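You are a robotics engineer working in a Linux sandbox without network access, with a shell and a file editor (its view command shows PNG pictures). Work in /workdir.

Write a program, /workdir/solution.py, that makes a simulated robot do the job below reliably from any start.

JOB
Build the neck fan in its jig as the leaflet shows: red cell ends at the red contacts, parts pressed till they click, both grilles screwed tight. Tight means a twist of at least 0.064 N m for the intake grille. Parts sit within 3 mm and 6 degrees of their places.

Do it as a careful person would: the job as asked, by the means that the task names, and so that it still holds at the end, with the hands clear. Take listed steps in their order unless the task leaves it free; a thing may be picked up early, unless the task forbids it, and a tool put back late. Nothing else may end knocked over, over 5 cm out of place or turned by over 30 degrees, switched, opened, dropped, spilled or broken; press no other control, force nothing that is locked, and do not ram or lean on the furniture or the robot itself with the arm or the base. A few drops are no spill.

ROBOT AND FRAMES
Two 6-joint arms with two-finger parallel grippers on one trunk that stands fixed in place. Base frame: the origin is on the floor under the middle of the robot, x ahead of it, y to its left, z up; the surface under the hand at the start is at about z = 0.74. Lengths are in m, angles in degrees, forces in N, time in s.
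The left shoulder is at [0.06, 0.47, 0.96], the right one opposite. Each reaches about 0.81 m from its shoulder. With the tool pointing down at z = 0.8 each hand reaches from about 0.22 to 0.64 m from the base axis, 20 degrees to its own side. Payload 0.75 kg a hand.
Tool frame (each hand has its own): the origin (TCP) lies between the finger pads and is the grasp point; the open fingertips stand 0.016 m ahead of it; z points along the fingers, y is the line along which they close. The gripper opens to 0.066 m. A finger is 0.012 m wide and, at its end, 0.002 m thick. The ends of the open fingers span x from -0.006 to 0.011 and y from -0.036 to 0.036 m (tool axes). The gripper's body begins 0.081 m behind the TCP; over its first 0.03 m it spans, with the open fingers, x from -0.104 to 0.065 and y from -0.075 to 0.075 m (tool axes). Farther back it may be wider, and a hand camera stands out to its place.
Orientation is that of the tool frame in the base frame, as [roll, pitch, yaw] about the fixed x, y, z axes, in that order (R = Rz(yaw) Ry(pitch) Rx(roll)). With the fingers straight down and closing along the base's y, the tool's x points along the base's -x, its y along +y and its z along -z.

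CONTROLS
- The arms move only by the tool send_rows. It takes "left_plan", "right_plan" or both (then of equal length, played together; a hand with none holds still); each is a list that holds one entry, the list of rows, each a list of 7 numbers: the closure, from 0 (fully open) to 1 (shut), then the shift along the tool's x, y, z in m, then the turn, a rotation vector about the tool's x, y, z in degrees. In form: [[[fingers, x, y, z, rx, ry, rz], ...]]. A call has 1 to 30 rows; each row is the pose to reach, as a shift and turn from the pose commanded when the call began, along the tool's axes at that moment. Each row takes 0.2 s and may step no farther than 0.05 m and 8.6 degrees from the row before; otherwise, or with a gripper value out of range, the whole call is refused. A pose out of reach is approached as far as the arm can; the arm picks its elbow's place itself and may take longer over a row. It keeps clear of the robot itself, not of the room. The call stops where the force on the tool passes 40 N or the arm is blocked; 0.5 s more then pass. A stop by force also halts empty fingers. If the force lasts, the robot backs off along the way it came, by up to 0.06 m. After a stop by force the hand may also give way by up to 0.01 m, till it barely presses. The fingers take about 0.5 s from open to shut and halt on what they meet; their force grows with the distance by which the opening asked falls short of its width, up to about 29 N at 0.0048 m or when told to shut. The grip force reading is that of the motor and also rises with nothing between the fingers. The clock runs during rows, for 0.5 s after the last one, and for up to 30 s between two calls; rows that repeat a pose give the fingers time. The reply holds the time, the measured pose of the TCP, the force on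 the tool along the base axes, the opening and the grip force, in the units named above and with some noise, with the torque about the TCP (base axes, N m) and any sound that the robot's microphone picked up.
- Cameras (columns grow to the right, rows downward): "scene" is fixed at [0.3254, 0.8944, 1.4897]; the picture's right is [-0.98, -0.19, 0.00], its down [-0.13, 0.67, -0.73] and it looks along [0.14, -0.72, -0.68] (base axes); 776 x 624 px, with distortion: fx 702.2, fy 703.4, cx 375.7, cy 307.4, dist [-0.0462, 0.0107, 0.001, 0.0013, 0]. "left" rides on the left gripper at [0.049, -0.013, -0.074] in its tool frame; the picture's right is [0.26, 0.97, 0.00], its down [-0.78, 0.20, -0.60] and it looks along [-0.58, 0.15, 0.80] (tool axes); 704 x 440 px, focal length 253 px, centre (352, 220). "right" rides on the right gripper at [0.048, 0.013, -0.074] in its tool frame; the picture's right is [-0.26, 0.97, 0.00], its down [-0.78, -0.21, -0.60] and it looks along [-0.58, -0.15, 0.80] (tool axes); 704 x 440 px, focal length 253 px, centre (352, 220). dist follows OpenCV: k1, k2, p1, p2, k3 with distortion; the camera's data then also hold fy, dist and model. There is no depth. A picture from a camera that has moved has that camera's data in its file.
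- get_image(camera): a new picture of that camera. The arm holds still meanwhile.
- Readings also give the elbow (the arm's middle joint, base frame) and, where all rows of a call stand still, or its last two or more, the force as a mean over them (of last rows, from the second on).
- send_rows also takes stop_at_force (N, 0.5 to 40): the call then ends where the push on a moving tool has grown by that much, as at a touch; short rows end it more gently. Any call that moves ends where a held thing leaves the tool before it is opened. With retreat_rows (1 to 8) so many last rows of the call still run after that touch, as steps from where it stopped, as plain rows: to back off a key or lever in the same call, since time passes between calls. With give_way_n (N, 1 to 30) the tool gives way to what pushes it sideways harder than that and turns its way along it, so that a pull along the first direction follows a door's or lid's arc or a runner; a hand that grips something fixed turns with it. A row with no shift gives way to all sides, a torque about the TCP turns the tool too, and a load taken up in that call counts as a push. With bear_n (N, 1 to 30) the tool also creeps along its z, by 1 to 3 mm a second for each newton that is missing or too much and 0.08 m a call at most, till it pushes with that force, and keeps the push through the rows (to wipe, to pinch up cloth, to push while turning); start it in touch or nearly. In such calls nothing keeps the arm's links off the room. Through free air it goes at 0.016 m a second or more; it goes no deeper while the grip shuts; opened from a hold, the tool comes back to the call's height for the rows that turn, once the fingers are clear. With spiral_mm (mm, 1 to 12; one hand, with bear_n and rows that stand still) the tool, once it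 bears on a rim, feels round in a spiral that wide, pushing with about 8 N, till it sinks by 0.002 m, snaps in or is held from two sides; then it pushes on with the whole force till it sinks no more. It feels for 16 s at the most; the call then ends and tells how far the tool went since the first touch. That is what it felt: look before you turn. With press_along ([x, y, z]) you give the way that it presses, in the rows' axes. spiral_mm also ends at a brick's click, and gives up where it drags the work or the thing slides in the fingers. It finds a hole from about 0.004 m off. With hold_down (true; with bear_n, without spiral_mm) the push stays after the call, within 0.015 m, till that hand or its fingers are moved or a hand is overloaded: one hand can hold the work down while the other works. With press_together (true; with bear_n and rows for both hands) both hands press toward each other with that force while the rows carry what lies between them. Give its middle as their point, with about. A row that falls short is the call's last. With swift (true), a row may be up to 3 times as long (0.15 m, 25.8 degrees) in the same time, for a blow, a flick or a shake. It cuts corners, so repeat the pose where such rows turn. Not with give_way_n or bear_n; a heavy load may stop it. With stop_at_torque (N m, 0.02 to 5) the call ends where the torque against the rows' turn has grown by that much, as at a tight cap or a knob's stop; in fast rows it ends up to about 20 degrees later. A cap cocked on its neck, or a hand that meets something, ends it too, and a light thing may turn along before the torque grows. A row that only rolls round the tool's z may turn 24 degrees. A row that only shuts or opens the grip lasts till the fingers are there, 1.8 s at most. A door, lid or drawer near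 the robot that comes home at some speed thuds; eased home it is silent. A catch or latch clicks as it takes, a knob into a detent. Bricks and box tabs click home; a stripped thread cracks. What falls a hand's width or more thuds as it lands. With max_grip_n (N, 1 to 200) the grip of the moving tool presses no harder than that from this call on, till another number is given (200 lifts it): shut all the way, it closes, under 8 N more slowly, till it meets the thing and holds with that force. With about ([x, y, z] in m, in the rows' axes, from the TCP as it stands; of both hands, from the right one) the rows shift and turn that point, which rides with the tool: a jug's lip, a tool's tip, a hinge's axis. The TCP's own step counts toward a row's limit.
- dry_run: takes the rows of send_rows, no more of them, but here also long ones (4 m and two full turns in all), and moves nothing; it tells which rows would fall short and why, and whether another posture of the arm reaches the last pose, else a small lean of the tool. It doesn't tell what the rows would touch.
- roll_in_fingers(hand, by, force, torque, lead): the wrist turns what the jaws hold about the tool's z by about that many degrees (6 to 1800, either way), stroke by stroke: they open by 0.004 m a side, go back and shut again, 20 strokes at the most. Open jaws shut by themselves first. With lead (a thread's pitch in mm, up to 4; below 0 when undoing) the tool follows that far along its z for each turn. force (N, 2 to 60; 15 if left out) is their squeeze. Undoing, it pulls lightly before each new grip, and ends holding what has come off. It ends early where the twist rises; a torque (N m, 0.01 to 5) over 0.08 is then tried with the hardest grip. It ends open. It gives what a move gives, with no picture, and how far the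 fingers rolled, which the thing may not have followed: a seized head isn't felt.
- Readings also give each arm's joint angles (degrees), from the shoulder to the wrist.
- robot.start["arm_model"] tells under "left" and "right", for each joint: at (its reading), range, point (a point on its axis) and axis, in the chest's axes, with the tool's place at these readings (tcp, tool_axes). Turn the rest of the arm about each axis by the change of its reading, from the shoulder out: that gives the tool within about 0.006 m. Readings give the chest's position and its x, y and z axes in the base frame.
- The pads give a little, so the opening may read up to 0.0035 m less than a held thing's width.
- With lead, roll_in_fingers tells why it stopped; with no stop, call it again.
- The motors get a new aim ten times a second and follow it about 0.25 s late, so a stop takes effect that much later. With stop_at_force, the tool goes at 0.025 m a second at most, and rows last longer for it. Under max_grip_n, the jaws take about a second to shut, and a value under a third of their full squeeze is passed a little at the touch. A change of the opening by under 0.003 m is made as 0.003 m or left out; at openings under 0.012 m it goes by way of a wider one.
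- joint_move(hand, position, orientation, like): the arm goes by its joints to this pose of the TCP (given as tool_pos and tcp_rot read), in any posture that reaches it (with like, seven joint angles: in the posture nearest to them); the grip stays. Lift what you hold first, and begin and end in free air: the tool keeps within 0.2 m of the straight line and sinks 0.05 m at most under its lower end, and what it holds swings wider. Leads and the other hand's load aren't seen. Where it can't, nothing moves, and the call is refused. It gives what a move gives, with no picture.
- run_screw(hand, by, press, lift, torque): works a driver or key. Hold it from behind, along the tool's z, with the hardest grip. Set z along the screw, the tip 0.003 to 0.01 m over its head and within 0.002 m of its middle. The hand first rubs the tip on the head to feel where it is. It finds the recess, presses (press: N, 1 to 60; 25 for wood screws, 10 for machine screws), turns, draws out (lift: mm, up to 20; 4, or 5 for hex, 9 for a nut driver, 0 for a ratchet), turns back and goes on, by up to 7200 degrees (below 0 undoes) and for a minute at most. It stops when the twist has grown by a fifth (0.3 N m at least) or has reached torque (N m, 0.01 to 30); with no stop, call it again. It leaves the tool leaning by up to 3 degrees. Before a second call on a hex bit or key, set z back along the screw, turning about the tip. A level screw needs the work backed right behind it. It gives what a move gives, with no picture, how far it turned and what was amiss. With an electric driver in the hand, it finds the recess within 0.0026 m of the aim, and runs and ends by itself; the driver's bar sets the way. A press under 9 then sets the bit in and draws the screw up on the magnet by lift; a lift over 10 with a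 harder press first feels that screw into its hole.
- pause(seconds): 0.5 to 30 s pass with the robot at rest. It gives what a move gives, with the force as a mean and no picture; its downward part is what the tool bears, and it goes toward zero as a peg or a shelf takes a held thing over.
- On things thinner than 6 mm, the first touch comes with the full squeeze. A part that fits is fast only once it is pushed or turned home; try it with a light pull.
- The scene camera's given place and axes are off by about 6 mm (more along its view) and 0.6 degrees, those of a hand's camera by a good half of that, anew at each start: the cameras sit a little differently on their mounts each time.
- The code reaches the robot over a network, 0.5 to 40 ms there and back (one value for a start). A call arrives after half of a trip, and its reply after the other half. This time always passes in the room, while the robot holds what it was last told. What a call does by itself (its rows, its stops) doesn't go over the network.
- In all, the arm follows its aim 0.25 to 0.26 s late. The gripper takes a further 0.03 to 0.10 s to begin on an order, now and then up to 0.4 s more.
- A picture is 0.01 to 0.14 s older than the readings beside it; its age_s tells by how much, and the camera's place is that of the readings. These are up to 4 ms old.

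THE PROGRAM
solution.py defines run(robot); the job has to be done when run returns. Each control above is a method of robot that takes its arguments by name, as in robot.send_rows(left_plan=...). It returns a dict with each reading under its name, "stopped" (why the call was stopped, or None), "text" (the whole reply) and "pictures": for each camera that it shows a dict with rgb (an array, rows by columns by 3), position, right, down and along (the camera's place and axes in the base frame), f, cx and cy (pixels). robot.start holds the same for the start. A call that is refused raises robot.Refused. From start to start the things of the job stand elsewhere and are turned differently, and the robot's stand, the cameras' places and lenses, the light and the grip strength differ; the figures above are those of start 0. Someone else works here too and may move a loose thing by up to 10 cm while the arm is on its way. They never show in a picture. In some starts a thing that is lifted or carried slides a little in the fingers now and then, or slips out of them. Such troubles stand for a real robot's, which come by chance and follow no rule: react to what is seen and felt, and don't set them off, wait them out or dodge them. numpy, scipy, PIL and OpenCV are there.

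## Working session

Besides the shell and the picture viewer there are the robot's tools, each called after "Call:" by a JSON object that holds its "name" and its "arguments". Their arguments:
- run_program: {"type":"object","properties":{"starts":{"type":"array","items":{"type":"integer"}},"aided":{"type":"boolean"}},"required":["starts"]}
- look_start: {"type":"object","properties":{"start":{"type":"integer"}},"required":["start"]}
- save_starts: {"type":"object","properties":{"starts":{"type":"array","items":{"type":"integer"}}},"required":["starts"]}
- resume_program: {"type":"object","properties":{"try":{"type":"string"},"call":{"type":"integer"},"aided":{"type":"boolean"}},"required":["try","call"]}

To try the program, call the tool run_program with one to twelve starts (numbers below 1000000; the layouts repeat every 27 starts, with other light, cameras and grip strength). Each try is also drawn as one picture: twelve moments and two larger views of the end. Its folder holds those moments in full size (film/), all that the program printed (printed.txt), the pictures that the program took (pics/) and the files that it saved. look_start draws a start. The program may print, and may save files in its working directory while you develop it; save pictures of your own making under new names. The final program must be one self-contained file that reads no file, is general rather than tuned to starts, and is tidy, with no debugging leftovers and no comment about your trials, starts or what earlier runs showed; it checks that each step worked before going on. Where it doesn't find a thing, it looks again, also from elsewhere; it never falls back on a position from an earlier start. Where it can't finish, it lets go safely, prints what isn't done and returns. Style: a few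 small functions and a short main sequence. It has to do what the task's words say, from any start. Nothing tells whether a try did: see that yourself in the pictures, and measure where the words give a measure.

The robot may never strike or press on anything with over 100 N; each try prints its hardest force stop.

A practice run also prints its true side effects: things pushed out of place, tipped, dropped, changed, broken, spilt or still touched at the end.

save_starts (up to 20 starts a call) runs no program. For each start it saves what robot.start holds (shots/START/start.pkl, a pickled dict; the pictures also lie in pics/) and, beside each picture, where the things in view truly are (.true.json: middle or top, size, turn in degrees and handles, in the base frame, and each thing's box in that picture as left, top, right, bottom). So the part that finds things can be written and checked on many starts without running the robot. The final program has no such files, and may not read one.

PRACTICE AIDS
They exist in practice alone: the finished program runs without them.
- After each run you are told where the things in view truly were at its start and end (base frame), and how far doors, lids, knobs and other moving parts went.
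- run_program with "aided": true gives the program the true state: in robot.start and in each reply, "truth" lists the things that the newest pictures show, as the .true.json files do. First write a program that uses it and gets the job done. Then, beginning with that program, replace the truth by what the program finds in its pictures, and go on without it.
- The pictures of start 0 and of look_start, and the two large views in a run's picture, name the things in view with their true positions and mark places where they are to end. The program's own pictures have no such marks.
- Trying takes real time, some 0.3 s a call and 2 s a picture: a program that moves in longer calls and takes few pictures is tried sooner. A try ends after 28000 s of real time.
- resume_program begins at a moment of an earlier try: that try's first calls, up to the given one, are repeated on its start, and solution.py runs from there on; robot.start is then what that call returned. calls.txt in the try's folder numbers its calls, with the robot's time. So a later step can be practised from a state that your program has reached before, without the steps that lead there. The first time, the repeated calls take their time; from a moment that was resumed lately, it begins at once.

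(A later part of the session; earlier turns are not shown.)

```bash
cd /workdir; cat src/a_geo.py src/b_models.py
```

```text
"""Builds the neck fan in its jig. Lengths are in mm and angles in degrees; z = 0 is the table top.

Parts are found by fitting small 3D models to the edges in the hand cameras' pictures. The jig
serves as the calibration target for both arms, and the fingertips for the cameras' mounts.
"""
import collections
import functools
import itertools

import cv2
import numpy as np
from numpy.linalg import inv, norm
from scipy.optimize import least_squares
from scipy.spatial.transform import Rotation


# ---------------------------------------------------------------- poses

def shift(x=0, y=0, z=0):
    T = np.eye(4)
    T[:3, 3] = x, y, z
    return T


def turn(axis, angle):
    """The turn about axis 0, 1 or 2; for an array of angles, an array of poses."""
    angle, i, j = np.radians(angle), (axis + 1) % 3, (axis + 2) % 3
    T = np.tile(np.eye(4), np.shape(angle) + (1, 1))
    T[..., i, i] = T[..., j, j] = np.cos(angle)
    T[..., j, i], T[..., i, j] = np.sin(angle), -np.sin(angle)
    return T


def to_twist(T):
    return np.concatenate([T[..., :3, 3], Rotation.from_matrix(T[..., :3, :3]).as_rotvec(degrees=True)], -1)


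def from_twist(v):
    T = shift(*v[:3])
    T[:3, :3] = Rotation.from_rotvec(v[3:], degrees=True).as_matrix()
    return T


def apply(T, points):
    return np.asarray(points) @ np.swapaxes(T[..., :3, :3], -1, -2) + (T[:3, 3] if T.ndim == 2 else T[..., None, :3, 3])


def unit(v):
    return v / (norm(v, axis=-1, keepdims=True) + 1e-12)


def level(T):
    """The pose on the table below T, with T's heading."""
    return shift(*T[:2, 3]) @ turn(2, np.degrees(np.arctan2(T[1, 0], T[0, 0])))


def lean(T):
    """The angle between a pose's z axis and the vertical."""
    return np.degrees(np.arccos(np.minimum(np.abs(T[..., 2, 2]), 1)))


def apart(A, B):
    return norm(A[:2, 3] - B[:2, 3])


LOW, HIGH = np.array([-550, -750]), np.array([650, 750])  # the corners of all maps of the table
SQUARES = np.dstack(np.meshgrid(*(np.arange(a + 2, b, 4) for a, b in zip(LOW, HIGH))))


def cells(points, size):
    """The rows and columns of these points in a map with squares of this size."""
    i, j = np.moveaxis(np.clip(points[..., :2] - LOW, 0, HIGH - LOW - 1).astype(int) // size, -1, 0)
    return j, i


# ---------------------------------------------------------------- shapes

class Shape:
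    """Coloured triangles and their edges, each edge with the normals on its two sides."""

    def __init__(self, faces, colours, edges, sides, sharp):
        self.faces, self.colours, self.edges, self.sides, self.sharp = faces, colours, edges, sides, sharp

    def __add__(self, other):
        return Shape(*(np.concatenate(pair) for pair in zip(vars(self).values(), vars(other).values())))

    def __radd__(self, zero):
        return self

    def at(self, T):
        return Shape(apply(T, self.faces), self.colours, apply(T, self.edges), self.sides @ T[:3, :3].T, self.sharp)

    def only_edges(self, keep):
        return Shape(self.faces, self.colours, self.edges[keep], self.sides[keep], self.sharp[keep])


def loft(rings, colour):
    """The skin over a row of closed rings, with one colour in all or one for each band."""
    A = np.asarray(rings, float)
    B, (m, n) = np.roll(A, -1, 1), A.shape[:2]
    colour = np.broadcast_to(np.reshape(colour, (-1, 1, 3)).astype(float), (m - 1, n, 3))
    normal = unit(np.cross(B[1:] - A[:-1], A[1:] - B[:-1]))
    padded = np.concatenate([-normal[:1], normal, -normal[-1:]])
    faces = np.concatenate([np.stack([A[:-1], B[:-1], B[1:]], 2), np.stack([A[:-1], B[1:], A[1:]], 2)]).reshape(-1, 3, 3)
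    edges = np.concatenate([np.stack([A, B], 2), np.stack([A[:-1], A[1:]], 2)]).reshape(-1, 2, 3)
    sides = np.concatenate([np.stack([padded[:-1], padded[1:]], 2),
                            np.stack([np.roll(normal, 1, 1), normal], 2)]).reshape(-1, 2, 3)
    sharp = (sides[:, 0] * sides[:, 1]).sum(1) < 0.75
    sharp[n:(m - 1) * n] |= (colour[1:] != colour[:-1]).any(2).ravel()
    solid = norm(np.cross(faces[:, 1] - faces[:, 0], faces[:, 2] - faces[:, 0]), axis=1) > 1e-6
    shape = Shape(faces[solid], np.concatenate([colour, colour]).reshape(-1, 3)[solid], edges, sides, sharp)
    return shape.only_edges(norm(edges[:, 1] - edges[:, 0], axis=1) > 1e-6)


def stack(levels, colour):
    """The skin over a row of (outline, height)."""
    return loft([np.c_[outline, np.full(len(outline), z)] for outline, z in levels], colour)


def arc(r, start=0, end=345, n=24, x=0, y=0):
    a = np.radians(np.linspace(start, end, n))
    return np.c_[x + r * np.cos(a), y + r * np.sin(a)]


def oblong(dx, dy, x=0, y=0):
    return np.array([[1, -1], [1, 1], [-1, 1], [-1, -1]]) * [dx / 2, dy / 2] + [x, y]


def lathe(profile, colour, x=0, y=0, n=24):
    return stack([(arc(r, 0, 360 - 360 / n, n, x, y), z) for r, z in profile], colour)


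def prism(outline, low, high, colour):
    middle = 0 * outline + outline.mean(0)
    return stack([(middle, low), (outline, low), (outline, high), (middle, high)], colour)


def patch(outline, z, colour):
    """A flat mark that faces up."""
    return stack([(outline, z + 0.05), (0 * outline + outline.mean(0), z + 0.05)], colour)


def from_above(shape, low, high, cell):
    """Heights and colours of a shape seen from above, between two corners; rows run along y."""
    image = np.zeros((*np.ceil((high - low) / cell).astype(int)[::-1], 4), np.float32) + np.float32([0, *TABLE])
    A, B, C = shape.faces.transpose(1, 0, 2)
    tops, upward = shape.faces[:, :, 2].max(1), unit(np.cross(B - A, C - A))[:, 2]
    corners = np.int32(((shape.faces[:, :, :2] - low) / cell - 0.5) * 16)
    for k in sorted(np.flatnonzero(upward > 0.05), key=tops.__getitem__):
        cv2.fillConvexPoly(image, corners[k], (tops[k], *shape.colours[k] * (0.55 + 0.45 * upward[k])), shift=4)
    return image[..., 0], image[..., 1:]


# ---------------------------------------------------------------- the things, each in its own frame

TABLE, FOAM, PLATE, DARK = (45, 100, 82), (80, 77, 75), (205, 198, 196), (30, 32, 32)
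BLUE, RED, BRASS, STEEL = (175, 200, 225), (222, 68, 62), (170, 140, 40), (150, 165, 180)
SHINE, WHITE, COPPER, GREY = (215, 210, 205), (240, 235, 228), (130, 75, 48), (150, 148, 152)
ORANGE, PURPLE, NAVY, GREEN, SPOKES = (240, 170, 95), (158, 110, 202), (68, 96, 155), (25, 100, 48), (92, 94, 96)


def pod(inset):
    return np.r_[arc(31 - inset, 85.2, 274.8, 19), arc(21 - inset, -85.2, 85.2, 13, x=120)]


def curved_bar(ends, low, high, colour, x):
    """A bar round the point x; ends are the angles at which its inner, middle and outer lines end."""
    lines = np.stack([arc(r, -end, end, 21, x) for r, end in zip((54.1, 66, 78.3), ends)], 1)
    lines = np.r_[lines[:1, [1, 1, 1]], lines, lines[-1:, [1, 1, 1]]]
    return loft([np.r_[np.c_[line, [high] * 3], np.c_[line, [low] * 3][::-1]] for line in lines], colour)


def shell_shape():
    """The shell as it lies in the jig. Its frame, on the table midway between the shafts, is the world's."""
    one = stack([(pod(0), 15.6), (pod(0), 16.9), (pod(2.4), 16.9), (pod(1.2), 19.9), (pod(4.2), 19.9),
                 (pod(4.2), 11.3), (0 * pod(0) + [50, 0], 11.3)], BLUE)
    one += prism(oblong(2.2, 12, 102), 11.3, 24, RED) + prism(oblong(2.2, 12, 33.75), 11.3, 24, STEEL)
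    one += lathe([(3.45, 11.3), (3.45, 21), (1.9, 21), (1.9, 36), (1.25, 41.4), (0, 41.4)],
                 [BRASS, BRASS, STEEL, SHINE, SHINE], n=12)
    for side in (1, -1):
        one += sum(prism(oblong(4, 2.6, x, side * 10.9), 11.3, 20.3, BLUE) for x in (43.9, 91.9))
        one += lathe([(3, 11.3), (3, 16.1), (1.3, 16.1), (1.3, 20.5), (0, 20.5)], BLUE, 118.8, side * 8.8, 12)
    band = curved_bar((65.3, 65, 68.6), 15.6, 22.5, BLUE, 119.6)
    band += sum(lathe([(3, 22.5), (3, 28), (0, 28)], BLUE, 170.2, y, 12) for y in (42.5, -42.5))
    return one.at(shift(y=66)) + one.at(shift(y=-66)) + band


def jig_shape():
    plate, foam = oblong(263.8, 249.1, 83), oblong(245.8, 211.4, 83)
    return stack([(plate, 0), (plate, 8), (foam, 8), (foam, 16), (oblong(223, 189, 83), 11), (oblong(0, 0, 83), 11)],
                 [PLATE, PLATE, FOAM, FOAM, FOAM])


def leaflet_shape():
    """A sheet that leans back from the middle of its foot."""
    rings = [[(z / 2, 210, z), (z / 2 + 1, 210, z), (z / 2 + 1, -210, z), (z / 2, -210, z)][::-1] for z in range(0, 266, 24)]
    return loft(rings, WHITE)


def board_shape(colour):
    holes = sum(patch(arc(1.8, 0, 330, 12, y=y), 0, DARK) for y in (8.85, -8.85))
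    return prism(oblong(19.1, 23), 0, 1.5, colour) + holes.at(shift(z=1.5)) + holes.at(turn(1, 180))


def cover_shape(opening):
    middle = 0 * pod(0) + [50, 0]
    body = stack([(middle, 0), (pod(0), 0), (pod(0), 15.5), (pod(0.65), 18.3), (middle, 18.3)], BLUE)
    return body + patch(arc(18.4, 0, 348.75, 32), 18.3, (50, 75, 75)) + patch(opening, 18.3, DARK)


def finger_shape(opening):
    """Both fingers in the tool's frame; only the edges near their tips are exact."""
    tip = [(8.45, 0, 16.4), (8.45, 0.6, 16.4), (-2, 0.6, 16.4), (-2, 0, 16.4)]
    rings = np.array([[(0, 25, -62)] * 4, [(36, 7, -62), (38, 42, -62), (-15, 42, -62), (-29, 7, -62)],
                      [(23, 4.9, -36), (18.5, 24.7, -36), (-12, 24.7, -36), (-20.2, 4.9, -36)],
                      tip, [np.mean(tip, 0)] * 4]) + [0, opening / 2 + 0.15, 0]
    pair = loft(rings, DARK) + loft(rings[:, ::-1] * [1, -1, 1], DARK)
    return pair.only_edges(pair.edges[:, :, 2].max(1) > 0)


def hand_points(opening):
    """Points in the tool's frame: close together on the fingertips, farther apart on the rest of the hand."""
    tips = [(x, side * (opening / 2 + y), 16.4 - back) for side in (1, -1) for back in range(0, 41, 4)
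            for x in np.linspace(-2 - 0.35 * back, 8.5 + 0.28 * back, 3 + back // 8) for y in (0.1 * back, 0.6 + 0.47 * back)]
    blocks = [((-20, 23), (-25 - opening / 2, 25 + opening / 2), -36), ((-29, 38), (-42 - opening / 2, 42 + opening / 2), -62),
              ((-25, 25), (-78, 78), -81), ((40, 68), (-27, 27), -66), ((-106, 72), (-27, 27), -88), ((-60, 60), (-50, 50), -170)]
    body = [(x, y, z) for xs, ys, z in blocks for x in np.linspace(*xs, 4) for y in np.linspace(*ys, 5)]
    return np.array(tips), np.array(body)


def hold(x, y, z, yaw, tilt):
    """The tool's pose in a part's frame, with the fingertips at x, y, z: their middle, or their lower end if tilted."""
    return shift(x, y, z + abs(tilt) / 60) @ turn(2, yaw) @ turn(1, -tilt) @ DOWN @ inv(TIP @ shift(np.clip(tilt / 8, -4, 4)))


class Kind:
    """A sort of part: its shape, the angle after which it is alike again (0 if round) and where it can be pinched.

    Each pinch is (x, y, z, yaw, width). Each side is (axis, angle, z, depth, width): a turn by which it can topple, and where
    it is then pinched along that axis. Rests are its usual poses on the table, spins the turns that make no difference,
    skews the angles by which the closing fingers may turn it, and sway how far it can pitch and roll when it falls.
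    """

    def __init__(self, shape, period, pinches, sides=(), rests=(np.eye(4),), spins=None, skews=(), sway=(180, 110)):
        self.shape, self.period, self.sides, self.rests, self.skews, self.sway = shape, period, sides, rests, np.array(skews), sway
        self.spins = turn(2, np.arange(0, 360, period or 15)) if spins is None else spins
        points = shape.faces.reshape(-1, 3)
        self.middle = shift(*(points.min(0) + points.max(0)) / 2)
        self.radius = norm(apply(inv(self.middle), points), axis=1).max()
        self.holds = [(hold(*place, tilt), width) for *place, width in pinches for tilt in TILTS]
        self.turners = [(shift(z=z) @ turn(axis, -angle) @ hold(0, 0, -depth, yaw - 90 * axis, tilt), width)
                        for axis, angle, z, depth, width in sides for yaw in (90, 270) for tilt in TILTS]
        if not period:
            self.turners += [(self.middle @ turn(0, 180) @ inv(self.middle) @ grip, width) for grip, width in self.holds]

    def on_table(self, T):
        """The pose in which the part touches the table while it leans as at T."""
        T = inv(level(T)) @ T
        return shift(*(self.middle - T @ self.middle)[:2, 3], -apply(T, self.shape.faces)[..., 2].min()) @ T

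    def stages(self, pose):
        """The legs that a part may need from this pose on, the last first: its holds, and how it is let go and picked up."""
        stages = [(self.holds, self.rests[-1], self.rests[-1])] * 3
        if self.sides and pose[2, 2] < 0.95:
            axis, angle, *_ = max(self.sides, key=lambda side: abs(pose[2, 1 - side[0]]))
            leaning, lying, over = (self.on_table(turn(axis, a)) for a in (30, angle, 180))
            stages += [(self.turners, *pair) for pair in ((shift(z=1) @ leaning, lying), (lying, lying), (lying, over), (over, over))]
        return stages


def disc(shape, x, z):
    """A round kind of part that is pinched at x, z."""
    width, _, height = np.ptp(shape.faces.reshape(-1, 3), axis=0)
    return Kind(shape, 0, [(x, 0, z, 0, width)], [(1, 90, height / 2, 3.3, width)])


DOWN, TIP, TILTS = turn(1, 180), shift(3.2, 0, 16.4), (*range(-40, 41, 8), 44, 48, 52)
SHELL, JIG, LEAFLET, TOP = shell_shape(), jig_shape(), leaflet_shape(), patch(oblong(600, 1300, 100), -0.2, TABLE)
MOTOR = lathe([(0, 0), (11.15, 0), (11.15, 9.5), (9.7, 9.5), (9.7, 9), (5.5, 9), (5.5, 9.5), (4, 9.5), (4, 0.1), (0, 0.1)],
              [DARK, (60, 70, 65), SHINE, COPPER, COPPER, COPPER, SHINE, DARK, DARK])
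IMPELLER = lathe([(0, 0), (22, 0), (22.1, 18.6), (19.6, 18.6), (19.6, 11.5), (2, 11.5), (0, 11.5)], [WHITE] * 5 + [DARK], n=32)
CELL = lathe([(0, -32.3), (9.1, -32.3), (9.1, 21.5), (9.1, 32.3), (4, 32.3), (0, 32.3)], [STEEL, PURPLE, RED, RED, STEEL])
SWITCH = board_shape([GREEN, (75, 128, 90), (78, 128, 92)]) + prism(oblong(12, 12), 1.5, 11.5, (55, 56, 55)) + lathe([(2.05, 11.5), (2.05, 25.6), (0, 25.6)], WHITE, n=12)
SOCKET = board_shape(NAVY) + prism(oblong(9.2, 11.3), 1.5, 15.9, [SHINE, (60, 80, 115), SHINE]) + patch(oblong(2.6, 8), 15.9, (80, 80, 80))
GRILLE = lathe([(0, 0), (2.5, 0), (5.5, 0), (19.1, 0), (23.6, 0), (23.6, 9.6), (19.1, 9.6), (5.5, 9.6), (0, 9.6)],
               [(70, 70, 72), GREY, SPOKES, GREY, GREY, GREY, SPOKES, GREY], n=32)
BUTTON = lathe([(0, 0), (2.3, 0), (7, 0), (7, 7.6), (5.87, 9.6), (0, 9.6)], [(150, 85, 35), ORANGE, ORANGE, (205, 120, 50), ORANGE])
COVER_PINCHES = [(x, 0, 6, yaw, 62.2 - x / 6) for x in (35, 55, 80) for yaw in (0, 180)]
BOARD_SIDES = [(1, 108, 0.75, 3.3, 23), (1, 108, 0.75, 0.5, 23), (0, 112, 0.75, 3.3, 19.1)]
KINDS = {
    'motor': disc(MOTOR, 0, 4.5),
    'impeller': disc(IMPELLER, 0, 11),
    'cell': Kind(CELL.at(turn(1, 90)), 360, [(0, 0, -4, yaw, 18.2) for yaw in (0, 180)], rests=[shift(z=14.5), shift(z=9.1)],
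                 spins=turn(0, np.arange(-24, 25, 12)), sway=(40, 0)),
    'switch board': Kind(SWITCH, 180, [(0, 0, 4.5, yaw, 12) for yaw in (0, 90)] + [(0, 0, 15, yaw, 4.1) for yaw in (30, 45, 60, 120, 135, 150)],
                         BOARD_SIDES, [shift(z=6) @ turn(1, -108) @ shift(z=-13), np.eye(4)]),
    'charge board': Kind(SOCKET, 180, [(0, 0, 7, 0, 11.3), (0, 0, 7, 90, 9.2)], BOARD_SIDES),
    'socket cover': Kind(cover_shape(oblong(5, 10.6, 119.4)), 360, COVER_PINCHES, sway=(20, 35)),
    'button cover': Kind(cover_shape(arc(3.9, x=119.4)), 360, COVER_PINCHES, sway=(20, 35)),
    'grille': disc(GRILLE, -1.5, 4),
    'pad': Kind(curved_bar((69.3, 69, 72.5), 0, 13.5, GREY, -66), 360,
                [(*arc(66, a, a, 1, -66)[0], 4 if abs(a) < 50 else 7, a + yaw, 24.2) for a in range(-60, 61, 12) for yaw in (90, -90)],
                skews=(-24, -12, 12, 24), sway=(35, 20)),
    'button': disc(BUTTON, 0, 2),
}

# How each part goes in: the heights above its place at which it meets something, the height at which it
# can come to rest before it is pressed or turned, and where fingertips can press it (x, z, opening).
Fitting = collections.namedtuple('Fitting', 'gates give top')
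FITTINGS = {'motor': Fitting((30, 10), 4, (0, 9.5, 13)), 'impeller': Fitting((20,), 4, (0, 11.5, 12)),
            'cell': Fitting((12,), 3.5, (0, 9.1, 0)), 'switch board': Fitting((5,), 3.5, (0, 11.5, 7.5)),
            'charge board': Fitting((5,), 3.5, (0, 15.9, 4)), 'socket cover': Fitting((14,), 4, (55, 18.3, 0)),
            'button cover': Fitting((12,), 4, (55, 18.3, 0)), 'grille': Fitting((7,), 4.5, None),
            'pad': Fitting((6,), 3, None), 'button': Fitting((6,), 3.5, (0, 9.6, 0))}

# The leaflet's steps: each part with its place in the shell.
STEPS = [('motor', 0, 66, 11.3), ('motor', 0, -66, 11.3), ('impeller', 0, 66, 12.8), ('impeller', 0, -66, 12.8),
         ('cell', 67.9, 66, 20.7), ('cell', 67.9, -66, 20.7),
         ('switch board', 118.8, -66, 16.1), ('charge board', 118.8, 66, 16.1),
         ('socket cover', 0, 66, 17.3), ('button cover', 0, -66, 17.3), ('grille', 0, 66, 35.7), ('grille', 0, -66, 35.7),
         ('pad', 185.6, 0, 22.5), ('button', 118.8, -66, 37)]
```

```bash
cd /workdir; cat src/c_vision.py src/f_survey.py
```

```text
# ---------------------------------------------------------------- fitting shapes to pictures

class View:
    """A picture, evened out in brightness, with the camera's pose as the arm's model gives it."""

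    def __init__(self, picture, pose, hand):
        rgb = picture['rgb'].astype(np.float32)
        green = rgb[..., 1][rgb[..., 1] > 1.25 * rgb[..., 0] + 5]
        self.rgb = rgb * (np.clip(TABLE[1] / np.median(green), 0.7, 1.5) if green.size > 5000 else 1)
        self.f, self.centre = picture['f'], np.array([picture['cx'], picture['cy']]) - 0.5
        self.size, self.pose, self.hand = np.array(rgb.shape[1::-1]), pose, hand

    def project(self, points):
        return points[..., :2] / np.maximum(points[..., 2:], 0.1) * self.f + self.centre

    def rays(self, uv):
        return np.concatenate([(uv - self.centre) / self.f, np.ones_like(uv[..., :1])], -1)

    def colours(self, uv):
        return cv2.remap(self.rgb, uv.astype(np.float32), None, cv2.INTER_LINEAR, borderMode=cv2.BORDER_REPLICATE)


def cast(view, scene, uv):
    """Depth and shaded colour that the scene (in the camera's frame) gives at these pixels."""
    A, B, C = scene.faces.transpose(1, 0, 2)
    volume, corners = (A * np.cross(B, C)).sum(1), view.project(scene.faces)
    aside = (corners.max(1) < uv.min(0)).any(1) | (corners.min(1) > uv.max(0)).any(1)
    ahead = scene.faces[:, :, 2] > 0
    front = np.flatnonzero((volume < 0) & ahead.any(1) & ~(aside & ahead.all(1)))
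    A, B, C, volume = A[front], B[front], C[front], volume[front]
    walls = [np.cross(P, Q).T.astype(np.float32) for P, Q in ((A, B), (B, C), (C, A))]
    shade = 0.55 + 0.45 * np.clip(unit(np.cross(B - A, C - A)) @ view.pose[2, :3], -0.3, 1)
    paint = np.r_[scene.colours[front] * shade[:, None], [TABLE]]
    rays, depth, face = view.rays(uv).astype(np.float32), np.full(len(uv), 2000.), np.full(len(uv), -1)
    for k in range(0, len(uv), 512):
        a, b, c = (rays[k:k + 512] @ wall for wall in walls)
        i, j = np.nonzero(np.maximum(np.maximum(a, b), c) <= 0)
        t = volume[j] / (a[i, j] + b[i, j] + c[i, j] - 1e-12)
        order = np.argsort(-t)
        depth[k + i[order]], face[k + i[order]] = t[order], j[order]
    return depth, paint[face]


def visible_edges(view, shape, T, others, count):
    """Points on the edges that the shape shows at T: own coordinates, pixels, normals, contrasts."""
    seen = shape.at(T)
    facing = (seen.sides * seen.edges[:, :1]).sum(2) < 0
    live = np.flatnonzero(np.where(seen.sharp, facing.any(1), facing[:, 0] != facing[:, 1]))
    a, b = shape.edges[live, 0], shape.edges[live, 1]
    length = norm(b - a, axis=1) * view.f / np.maximum(norm(seen.edges[live].mean(1), axis=1), 30)
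    total = np.cumsum(length)
    marks = np.arange(0, total[-1], max(1.0, total[-1] / count))
    k = np.searchsorted(total, marks)
    own = a[k] + (b - a)[k] * ((total[k] - marks) / length[k])[:, None]
    points = apply(T, own)
    uv = view.project(points)
    normal = unit((view.project(apply(T, own + 0.01 * unit(b - a)[k])) - uv)[:, ::-1] * [1, -1])
    ok = (points[:, 2] > 15) & (uv > 3).all(1) & (uv < view.size - 4).all(1)
    own, z, uv, normal = own[ok], points[ok, 2], uv[ok], normal[ok]
    if not ok.any():
        return own, uv, normal, own
    depth, paint = cast(view, seen + others if others else seen, np.r_[uv, uv + normal, uv - normal])
    depth, (_, outer, inner) = depth.reshape(3, -1), paint.reshape(3, -1, 3)
    ok = (depth[0] > z - 0.4) & (depth[1:].min(0) > z - 6) & (norm(outer - inner, axis=1) > 25)
    return own[ok], uv[ok], normal[ok], (outer - inner)[ok]


def colour_steps(view, uv, normal, contrast, reach):
    """Places and strengths of the steps along the normals whose colours change the expected way."""
    s = np.arange(-reach - 1, reach + 1.1, 0.5)
    grid, side = uv[:, None] + s[:, None] * normal[:, None], normal[:, None, ::-1] * [1, -1]
    line = sum(view.colours(grid + k * side) for k in (-1, 0, 1)) / 3
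    slope = line[:, 3:] - line[:, :-3]
    along = (slope * unit(contrast)[:, None]).sum(2)
    power = along - 0.5 * np.sqrt(np.maximum((slope ** 2).sum(2) - along ** 2, 0))
    a, b, c = power[:, :-2], power[:, 1:-1], power[:, 2:]
    peak = (b >= a) & (b > c) & (b > 5)
    strength = np.where(peak, b, 0)
    where = s[2:-3] + 0.25 + np.where(peak, 0.25 * (c - a) / (2 * b - a - c + 1e-6), 0)
    return where, strength / (strength.max(1, keepdims=True) + 20)


def nearest_step(where, strength, at, sigma):
    weight = strength ** 2 * np.exp(-0.5 * ((where - at[:, None]) / sigma) ** 2)
    total = weight.sum(1) + 1e-9
    return (weight * where).sum(1) / total - at, total / (total + 0.06)


def fit(view, shape, frame, spread, others=None, reaches=(8, 3), count=400, start=np.eye(4)):
    """Moves the shape from the given frame (world) until its edges meet those of the picture.

    spread holds the doubt in each of the frame's six freedoms; a seventh unknown is how far bright
    areas bleed into dark ones. Returns the new frame, the share of edges met and the covariance.
    """
    origin, move, bleed = inv(view.pose) @ frame, start, 0
    others = sum(S for S in (view.hand, others and others.at(inv(view.pose))) if S)
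    info = prior = np.diag(1 / np.square([*spread, 0.3]))
    for reach in reaches:
        own, uv, normal, contrast = visible_edges(view, shape, origin @ move, others, count)
        if len(own) < 12:
            return frame @ move, 0, inv(prior)[:6, :6]
        where, strength = colour_steps(view, uv, normal, contrast, reach)
        trust, darkward = np.minimum(norm(contrast, axis=1) / 120, 1), np.clip(contrast.sum(1) / -250, -1, 1)
        for sigma in np.geomspace(reach / 2, max(reach / 8, 0.6), 8):
            T = origin @ move
            points = apply(T, own)
            at = ((view.project(points) - uv) * normal).sum(1) + bleed * darkward
            miss, met = nearest_step(where, strength, at, sigma)
            pull = np.c_[normal, -(normal * points[:, :2]).sum(1) / points[:, 2]] * view.f / points[:, 2:] @ T[:3, :3]
            J = np.c_[pull, np.radians(np.cross(own, pull)), darkward]
            W = J.T * met * trust / sigma ** 2 * min(0.5, 100 / len(own))
            info = W @ J + prior
            step = np.linalg.solve(info, W @ miss - prior @ [*to_twist(move), bleed])
            move, bleed = move @ from_twist(step[:6]), bleed + step[6]
    return frame @ move, (met * trust).sum() / trust.sum(), inv(info)[:6, :6]


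def covered(view, shape):
    """The pixels that the fingers and the given shape (world) cover, with a margin."""
    u, v = np.meshgrid(*(np.arange(1.5, n, 4) for n in view.size))
    scene = view.hand + shape.at(inv(view.pose)) if shape else view.hand
    mask = cast(view, scene, np.c_[u.ravel(), v.ravel()])[0].reshape(u.shape) < 2000
    return cv2.resize(cv2.dilate(np.uint8(mask), np.ones((3, 3))), view.size, interpolation=cv2.INTER_NEAREST) > 0


def search(view, shape, span, hidden, centre, radius):
    """(score, pose) wherever the flattened picture is like the shape from above, turned within the span of angles."""
    points = shape.faces.reshape(-1, 3)
    low, high, height = points.min(0)[:2] - 5, points.max(0)[:2] + 5, min(0.8 * points[:, 2].max(), 16)
    cell = np.clip(max(high - low) / 60, 1.25, 4)
    count = np.ceil((high - low) / cell).astype(int)
    template = cv2.resize(from_above(shape, low, low + count * cell, cell / 3)[1].copy(), count, interpolation=cv2.INTER_AREA)
    image = np.where(hidden[..., None], np.float32(TABLE), view.rgb)
    half = int((radius + max(high - low) / 2) / cell)
    grain = np.float32(np.indices((2 * half, 2 * half, 3)).sum(0) % 2 * 16 - 8)
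    K = np.array([[view.f, 0, view.centre[0]], [0, view.f, view.centre[1]], [0, 0, 1]])
    found = []
    for yaw in np.arange(0, max(span, 1), np.clip(1100 / max(high - low), 6, 20)):
        plane = shift(*centre) @ turn(2, yaw - span / 2) @ shift(-half * cell, -half * cell)
        H = K @ (inv(view.pose) @ plane @ shift(z=height))[:3, [0, 1, 3]] * [cell, cell, 1]
        flat = cv2.warpPerspective(image, H, (2 * half, 2 * half), flags=cv2.INTER_LINEAR | cv2.WARP_INVERSE_MAP, borderValue=TABLE)
        score = cv2.matchTemplate(flat + grain, template, cv2.TM_CCOEFF_NORMED)
        for j, i in np.argwhere((score > 0.4) & (score >= cv2.dilate(score, np.ones((15, 15))))):
            found.append((score[j, i], plane @ shift(*((np.array([i, j]) - 0.5) * cell - low))))
    best = []
    for score, pose in sorted(found, key=lambda item: -item[0]):
        if len(best) < 4 and all(apart(pose, other) > 20 for _, other in best):
            best.append((score, pose))
    return best


def likeness(view, shape, others=None):
    """How well the picture's colours agree with a shape (world): 1 if alike, 0 if it shows only the ground."""
    seen = shape.at(inv(view.pose))
    corners = view.project(seen.faces.reshape(-1, 3))
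    low, high = np.clip(corners.min(0) - 4, 0, view.size - 1), np.clip(corners.max(0) + 4, 0, view.size - 1)
    uv = np.dstack(np.meshgrid(*np.linspace(low, high, 40).T)).reshape(-1, 2)
    (depth, paint), colours = cast(view, seen, uv), view.colours(uv[None])[0]
    behind, ground = cast(view, view.hand + others.at(inv(view.pose)) if others else view.hand, uv)
    on, off = depth < behind, (depth >= 2000) & (behind >= 2000)
    bias = np.median(colours[off], 0) - TABLE if off.sum() > 50 else 0
    found, wanted = (colours - ground - bias * (behind >= 2000)[:, None])[on], (paint - ground)[on]
    return 2 * (found * wanted).sum() / ((found ** 2).sum() + (wanted ** 2).sum() + 1)


def slot_share(view, pose):
    """About 0.85 if the opening at a cover's narrow end is a slot across it, about 0.5 if it is round."""
    grid = np.dstack(np.meshgrid(*[np.arange(-9, 9.1, 0.5)] * 2, [18.3])).reshape(37, 37, 3)
    light = view.colours(view.project(apply(inv(view.pose) @ pose @ shift(119.4), grid))).sum(2)
    moments = cv2.moments(np.maximum(light.min() + 0.55 * (np.median(light) - light.min()) - light, 0))
    return moments['mu02'] / (moments['mu02'] + moments['mu20'] + 1e-9)


def detect(view, name, hidden, centre, radius):
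    """(score, name, pose) for whatever looks like such a part on the table."""
    kind, found = KINDS[name], []
    for rest in kind.rests:
        shape = kind.shape.at(rest)
        for score, place in search(view, shape, 360 if lean(rest) > 45 else kind.period, hidden, centre, radius):
            place, quality, _ = fit(view, shape, place, [5, 5, 1, 0.5, 0.5, 8 if kind.period else 0.1], JIG, (5, 3), 150)
            if 'cover' in name and (slot_share(view, place) > 0.66) != (name == 'socket cover'):
                quality /= 2
            found.append((score * quality * likeness(view, shape.at(place), JIG), name, place @ rest))
    return found


def holed(view, face):
    """Whether a face that looks up has a dark hole in its middle."""
    points = np.dstack([[arc(1), arc(4)], np.zeros((2, 24))])
    middle, ring = np.median(view.colours(view.project(apply(inv(view.pose) @ face, points))).sum(2), 1)
    return middle < 0.8 * ring


def mosaic(views):
    """The table as one picture from far above, put together from the views; black where none shows it."""
    top = View({'rgb': np.zeros((375, 300, 3)), 'f': 2500, 'cx': 137.5, 'cy': 187.5}, shift(z=1e4) @ turn(0, 180), None)
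    ground, layers = apply(top.pose, 1e4 * top.rays(np.dstack(np.meshgrid(*map(np.arange, top.size))))), []
    for view in views:
        points = apply(inv(view.pose), ground)
        uv = view.project(points).astype(np.float32)
        hidden = cv2.remap(np.uint8(covered(view, None)), uv, None, cv2.INTER_NEAREST, borderValue=1)
        hidden |= (points[..., 2] < 50) | (norm(points, axis=2) > 700)
        layers.append(np.ma.masked_array(view.colours(uv), np.dstack([hidden] * 3)))
    top.rgb = np.ma.median(np.ma.stack(layers), 0).filled(0).astype(np.float32)
    return top


# ---------------------------------------------------------------- finding a part that may lie anyhow

def mismatch(seen, paint):
    """From 0 to 1: how unlike the seen colours are to the painted ones, in any likely light."""
    light = np.clip((seen * paint).sum(-1) / ((paint ** 2).sum(-1) + 1), 0.65, 1.25)
    off = ((seen - light[..., None] * paint) ** 2).sum(-1)
    return off / (off + (10 + 0.06 * norm(seen, axis=-1)) ** 2)


@functools.cache
def aspects(kind):
    """How a part looks from all round: for each direction 120 points on it and 40 around it, their colours and its area."""
    lens = View({'rgb': np.zeros((64, 64, 3)), 'f': 24000 / kind.radius, 'cx': 32, 'cy': 32}, DOWN, None)
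    uv, shape, table = np.indices((64, 64)).reshape(2, -1).T, kind.shape.at(inv(kind.middle)), []
    for a in range(0, 181, 12):
        for b in np.linspace(0, 360, int(30 * np.sin(np.radians(a))) + 1, endpoint=False):
            T = shift(z=1000) @ turn(0, a) @ turn(2, b)
            depth, paint = cast(lens, shape.at(T), uv)
            away = cv2.distanceTransform(np.uint8(depth >= 2000).reshape(64, 64), cv2.DIST_L2, 3).ravel()
            on, around = np.flatnonzero(away == 0), np.flatnonzero(np.abs(away - 2 - 40 / kind.radius) < 1)
            k = np.r_[on[np.arange(120) * len(on) // 120], around[np.arange(40) * len(around) // 40]]
            table.append((T[2, :3], apply(inv(T), lens.rays(uv[k]) * np.where(away[k] == 0, depth[k], 1000)[:, None]), paint[k], len(on)))
    return [np.float32(column) for column in zip(*table)]


class Clues:
    """Where a view differs from what the known scene (world) would show, within a field of marked squares."""

    def __init__(self, view, scene, field):
        uv = np.indices(view.size[::-1] // 2)[::-1].reshape(2, -1).T * 2 + 0.5
        depth, paint = cast(view, view.hand + scene.at(inv(view.pose)), uv)
        points = apply(view.pose, view.rays(uv) * depth[:, None])
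        low = (points[:, 2] < 50) & (depth < 800) & field[cells(points, 4)]
        image = np.float32(np.c_[depth, low, paint]).reshape(*view.size[::-1] // 2, 5).repeat(2, 0).repeat(2, 1)
        sheen = cv2.medianBlur(np.uint8(np.clip(view.rgb - image[..., 2:], -30, 50) + 30), 101) - np.float32(30)
        odds = [mismatch(view.rgb, np.roll(image[..., 2:], step, (0, 1)) + more)
                for step in itertools.product((-2, 0, 2), repeat=2) for more in (0, sheen)]
        self.view, self.depth, self.odd = view, image[..., 0], np.min(odds, 0) * image[..., 1]

    def places(self, kind, count, dice):
        """Points of the scene at which something of the part's colours shows."""
        tints = np.unique(kind.shape.colours, axis=0)
        alike = self.odd - 0.6 * np.min([mismatch(self.view.rgb, 0.9 * tint) for tint in tints], 0)
        chance = cv2.blur(np.maximum(alike, 0), (5, 5)).ravel().astype(float) ** 2 + 1e-12
        v, u = np.unravel_index(dice.choice(len(chance), count, p=chance / chance.sum()), self.depth.shape)
        return apply(self.view.pose, self.view.rays(np.c_[u, v]) * (self.depth[v, u] - dice.uniform(0, 20, count))[:, None])

    def support(self, kind, poses):
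        """How much of the difference the part would explain with its middle at each of these poses."""
        directions, points, colours, areas = aspects(kind)
        T = np.float32(inv(self.view.pose) @ poses)
        k = ((T[:, None, :3, 3] @ T[:, :3, :3])[:, 0] @ directions.T).argmax(1)
        seen = apply(T, points[k])
        uv = np.rint(self.view.project(seen)).astype(int)
        u, v = np.moveaxis(uv.clip(0, self.view.size - 1), -1, 0)
        shown, odd = (seen[..., 2] < self.depth[v, u] + 3) & (u == uv[..., 0]) & (v == uv[..., 1]), self.odd[v, u]
        gain = (odd - 0.6 * mismatch(self.view.rgb[v, u], colours[k])) * shown
        return (gain[:, :120].mean(1) - 0.4 * odd[:, 120:].mean(1)) * areas[k] / areas.max()


def support(clues, kind, poses):
    each = np.array([clue.support(kind, poses) for clue in clues])
    return 0.7 * each.min(0) + 0.3 * each.mean(0)


def guess_poses(clues, kind):
    """The likeliest poses of a part's middle at several places: random ones at first, which climb toward better support."""
    def posed(numbers):
        T = turn(2, numbers[:, 3]) @ turn(1, numbers[:, 4]) @ turn(0, numbers[:, 5])
        T[:, :3, 3] = numbers[:, :3]
        return T
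    dice, sway = np.random.default_rng(0), np.array([400, *kind.sway])
    places = np.concatenate([clue.places(kind, 4000, dice) for clue in clues])
    angles = dice.uniform(-sway, sway, places.shape) * np.where(dice.random((len(places), 1)) < 0.5, [1, 0.03, 0.03], 1)
    numbers = np.c_[places + dice.normal(0, [kind.radius / 4] * 2 + [0], places.shape), angles]
    scores = support(clues, kind, posed(numbers))
    reach = np.array([kind.radius / 6 + 3] * 2 + [6, 25, *np.minimum(sway[1:] / 3, 25)])
    for count, size in zip(np.geomspace(200, 16, 16).astype(int), np.geomspace(1, 0.1, 16)):
        best = numbers[np.argsort(-scores)[:2500]]
        rivals = np.tril(norm(best[:, None, :2] - best[:, :2], axis=2) < kind.radius + 25, -1).sum(1)
        best = best[np.argsort(rivals > count / 5, kind='stable')[:count]]
        tries = best[:, None] + size * reach * dice.normal(size=(count, 2500 // count, 6)) * (np.arange(2500 // count) > 0)[:, None]
        tries[..., 4:] = tries[..., 4:].clip(-1.2 * sway[1:], 1.2 * sway[1:])
        scores = support(clues, kind, posed(tries.reshape(-1, 6))).reshape(count, -1)
        numbers, scores = tries[np.arange(count), scores.argmax(1)], scores.max(1)
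    return posed(numbers)


# ---------------------------------------------------------------- looking around

def sight_jig(arm, shot):
    """Looks for the jig in a shot, and corrects the arm's model by it."""
    view, jig = arm.view(*shot), JIG + SHELL
    guesses = [np.eye(4)] + [pose for _, pose in search(view, jig, 360, covered(view, None), (80, 0), 260)[:2]]
    frame, quality, covariance = max((fit(view, jig, guess, [20, 20, 10, 4, 4, 4], reaches=(20, 10, 4, 3), count=800)
                                      for guess in guesses), key=lambda result: result[1])
    if quality > 0.72:
        if not arm.sightings:
            arm.stand = inv(level(frame)) @ arm.stand
        arm.learn(shot[1], inv(frame) @ view.pose, covariance)


def calibrate(bench, arm):
    """Finds the jig and takes it in from several sides; returns the shots."""
    shots, s = [], SIGN[arm.side]
    for x, y in ((40, 0), (40, 150), (40, -150), (-60, 0), (120, 0)):
        if not arm.sightings:
            shots.append(bench.look_at(arm, (x, y, 0), 350, [20 * s]))
            if shots[-1]:
                sight_jig(arm, shots[-1])
    for x, yaw, distance in ((70, 0, 330), (70, 70, 270), (70, -50, 270), (60, 30, 220), (100, 100, 330), (40, -20, 250)):
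        if 0 < len(arm.sightings) < 5:
            shots.append(bench.look_at(arm, (x, -20 * s, 0), distance, [yaw * s]))
            if shots[-1]:
                sight_jig(arm, shots[-1])
    if len(arm.sightings) < 2:
        raise Trouble('the jig was not found')
    return [arm.view(*shot) for shot in shots if shot]


def find_furniture(bench, views):
    """The jig, the robot's trunk and the leaflet."""
    top, foot = mosaic(views), patch(oblong(60, 420, 30), 0, WHITE) + patch(oblong(110, 470, 5), -0.02, TABLE)
    guesses = [pose for _, pose in search(top, foot, 96, top.rgb.max(2) == 0, (330, 0), 150)[:2]]
    fits = [fit(view, LEAFLET, guess, [15, 15, 0.5, 0.1, 0.1, 4], reaches=(15, 6, 3)) for view in views for guess in guesses]
    sure = [(np.trace(covariance) / quality ** 8, k) for k, (_, quality, covariance) in enumerate(fits) if quality > 0.7]
    leaflet = [fits[min(sure)[1]][0]] if sure else guesses
    trunk = prism(oblong(300, 1300, 28), 0, 90, DARK).at(level(from_twist(bench.arms[0].errors[6:12]) @ bench.arms[0].stand))
    return sum([JIG, trunk] + [LEAFLET.at(pose) for pose in leaflet])


def find_bare(bench, views):
    """Where the table is green, or is covered only by a part that will leave nothing behind."""
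    red, green, blue = np.moveaxis(mosaic(views).rgb[::-1], -1, 0)
    bare = cv2.morphologyEx(np.uint8((green > red + 10) & (green > blue - 5)), cv2.MORPH_CLOSE, np.ones((5, 5))) > 0
    parts = sum([JIG] + [p.shape for p in bench.parts if p.pose is not None and p.name != 'cell'])
    bare = cv2.morphologyEx(np.uint8(bare | (Relief(parts).wide[::4, ::4] > 0)), cv2.MORPH_OPEN, np.ones((5, 5)))
    regions = cv2.connectedComponents(bare)[1]
    return regions == regions[cells(np.zeros(2), 4)]


def overlaps(name, pose, other_name, other_pose):
    """Whether two finds are too close to be two things."""
    a, b = (apply(T, KINDS[n].shape.faces.mean(1)[::3])[:, :2] for n, T in ((name, pose), (other_name, other_pose)))
    return any(cv2.pointPolygonTest(cv2.convexHull(np.float32(p)), q.mean(0).tolist(), True) > -3 for p, q in ((a, b), (b, a)))


def finds_in(bench, view, names, centre=None, radius=280):
    """Whatever the view shows of these kinds of part, within the arms' reach."""
    if centre is None:
        ray = view.pose[:3, :3] @ [0, -0.3, 1]
        centre = (view.pose[:3, 3] - ray * view.pose[2, 3] / ray[2])[:2]
    hidden = covered(view, bench.furniture)
    return [find for name in names for find in detect(view, name, hidden, centre, radius)
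            if find[0] > 0.05 and abs(find[2][1, 3] - bench.arms[0].stand[1, 3]) < 640]


def distinct(finds, name):
    """The finds of this name that are the best of all at their places, the best first."""
    kept = []
    for find in sorted(finds, key=lambda find: -find[0] - KINDS[find[1]].radius / 1000):
        if not any(overlaps(*find[1:], *other[1:]) for other in kept):
            kept.append(find)
    return [find for find in kept if find[1] == name]


def shoot(bench, place, distance, unlike=()):
    """A list with one view of a place from about this distance, by the nearer arm if it can; empty if neither can."""
    arms = sorted(bench.arms, key=lambda arm: apart(shift(*place), arm.stand @ shift(60, -470 * SIGN[arm.side])))
    for more, arm in itertools.product((0, 70, 140), arms):
        shot = bench.look_at(arm, (*place, 0), distance + more, range(-120, 121, 20), unlike)
        if shot:
            view = arm.view(*shot)
            frame, quality, _ = fit(view, JIG + bench.assembly(), np.eye(4), [2.5, 2.5, 2, 0.5, 0.5, 0.6], None, (10, 4, 3), 900)
            view.pose = inv(frame) @ view.pose if quality > 0.6 else view.pose
            return [view]
    return []


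def survey(bench, views):
    """Adds views of the whole table to the given ones, and gives a pose to each part that they show."""
    for arm in bench.arms[::-1]:
        for x, y in ((-140, 110), (0, 220), (170, 230), (200, 420), (40, 420), (-120, 380)):
            shot = bench.look_at(arm, (x, -y * SIGN[arm.side], 0))
            views += [arm.view(*shot)] if shot else []
    finds = [find for view in views for find in finds_in(bench, view, KINDS)]
    for name in KINDS:
        parts = [part for part in bench.parts if part.name == name]
        for score, _, pose in distinct(finds, name)[:len(parts) + 5]:
            if score < SURE and sum(find[0] > SURE for find in distinct(finds, name)) < len(parts):
                finds += [find for view in shoot(bench, pose[:2, 3], 190) for find in finds_in(bench, view, [name], pose[:2, 3], 120)]
        poses = [pose for score, _, pose in distinct(finds, name) if score > 0.2][:len(parts)]
        for part, pose in zip(parts, sorted(poses, key=lambda pose: -pose[1, 3])):
            part.pose = pose
            log('found', name, to_twist(pose)[[0, 1, 2, 5]], [round(f[0], 2) for f in finds if f[2] is pose])


def make_out(bench, part, views, field):
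    """The score and the middle's pose of whatever in these views is most like the part, however it lies."""
    kind, scene = part.kind, bench.scene()
    clues, shape, finds = [Clues(view, scene + TOP, field) for view in views], kind.shape.at(inv(kind.middle)), []
    twins = [other.pose @ kind.middle for other in bench.parts if other.kind is kind and other.pose is not None]
    for pose in [*guess_poses(clues, kind), *(find[2] @ kind.middle for find in finds_in(bench, views[0], [part.name]))]:
        qualities = []
        for view in views * 2:
            pose, quality, _ = fit(view, shape, pose, [1.5, 1.5, 1.5, 4, 4, 4], scene, (6, 3), 200)
            qualities.append(quality)
        doubts = (pose[2, 2] < -0.7) + sum(apart(pose, other) < 15 for other in part.decoys + twins * 5)
        finds.append((np.mean(qualities) ** 2 * support(clues, kind, pose[None])[0] * 0.6 ** doubts, pose))
    return max(finds, key=lambda find: find[0])


def examine(bench, part, spot, field):
    """Looks closely at a spot from two sides; returns the score and the pose of the part if it is there."""
    views = shoot(bench, spot, 180)
    views += shoot(bench, spot, 180, views)
    if not views:
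        return 0, None
    checkviews(bench, part, views)  #dev
    score, pose = make_out(bench, part, views, field & (norm(SQUARES - spot, axis=2) < part.kind.radius + 50))
    if part.name in ('grille', 'button') and lean(pose) < 30:
        pose = pose if pose[2, 2] > 0 else pose @ turn(0, 180)
        pose = pose @ turn(0, 180 * all(holed(view, pose @ part.kind.middle) for view in views))
    pose = pose @ inv(part.kind.middle)
    flat = level(pose) @ part.kind.rests[-1]
    log('  closer', score, to_twist(pose))
    snap(views[0], [part.kind.shape.at(pose)], (pose @ part.kind.middle)[:3, 3], text=f'closer {score:.2f}')
    return score, flat if pose[2, 2] > 0.97 and abs(pose[2, 3] - flat[2, 3]) < 4 else pose


def hunt(bench, part):
    """Yields (score, pose) for each thing that is like a lost part: first where it last was, then all over the table."""
    trail = np.linspace(part.trail[0], part.trail[-1], int(norm(part.trail[0] - part.trail[-1]) / 150 + 1.5)) if part.trail else []
    grid = np.array([(x, y) for y in (0, -220, 220, -420, 420) for x in (-70, 140)]) + 25 * part.searches * (-1) ** part.searches
    field = cv2.erode(cv2.morphologyEx(np.uint8(bench.bare), cv2.MORPH_CLOSE, np.ones((21, 21))), np.ones((3, 3))) > 0
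    for place in [*trail, *sorted(grid, key=lambda place: norm(place - trail[0]) if part.trail else 0)]:
        views = shoot(bench, place, 270)
        checkviews(bench, part, views)  #dev
        for _ in range(2 * len(views)):
            score, pose = make_out(bench, part, views, field)
            log('  hunt', place, score, to_twist(pose))
            if score < FAINT:
                break
            yield examine(bench, part, pose[:2, 3], field)
            field &= norm(SQUARES - pose[:2, 3], axis=2) > 25


def relocate(bench, part):
    """Gives a lost part the pose of the first clear find, or else that of the best faint one."""
    best, pose = FAINT, None
    for score, found in hunt(bench, part):
        if score > best:
            best, pose = score, found
        if best > CLEAR:
            break
    part.pose, part.searches = pose, part.searches + (best <= CLEAR)
    if pose is None:
        raise Trouble('it was not found')


def get_bearings(bench):
    for arm in bench.arms:
        arm.swing(PARKED)
    views = []
    for arm in bench.arms:
        for swing in (0, 25, 50):
            if arm.find_mount():
                break
            arm.swing(PARKED + [swing, 10, -10, 0, 0, 0])
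        arm.stand = bench.arms[0].stand
        views += calibrate(bench, arm)
    bench.furniture = find_furniture(bench, views)
    survey(bench, views)
    bench.bare = find_bare(bench, views)
```

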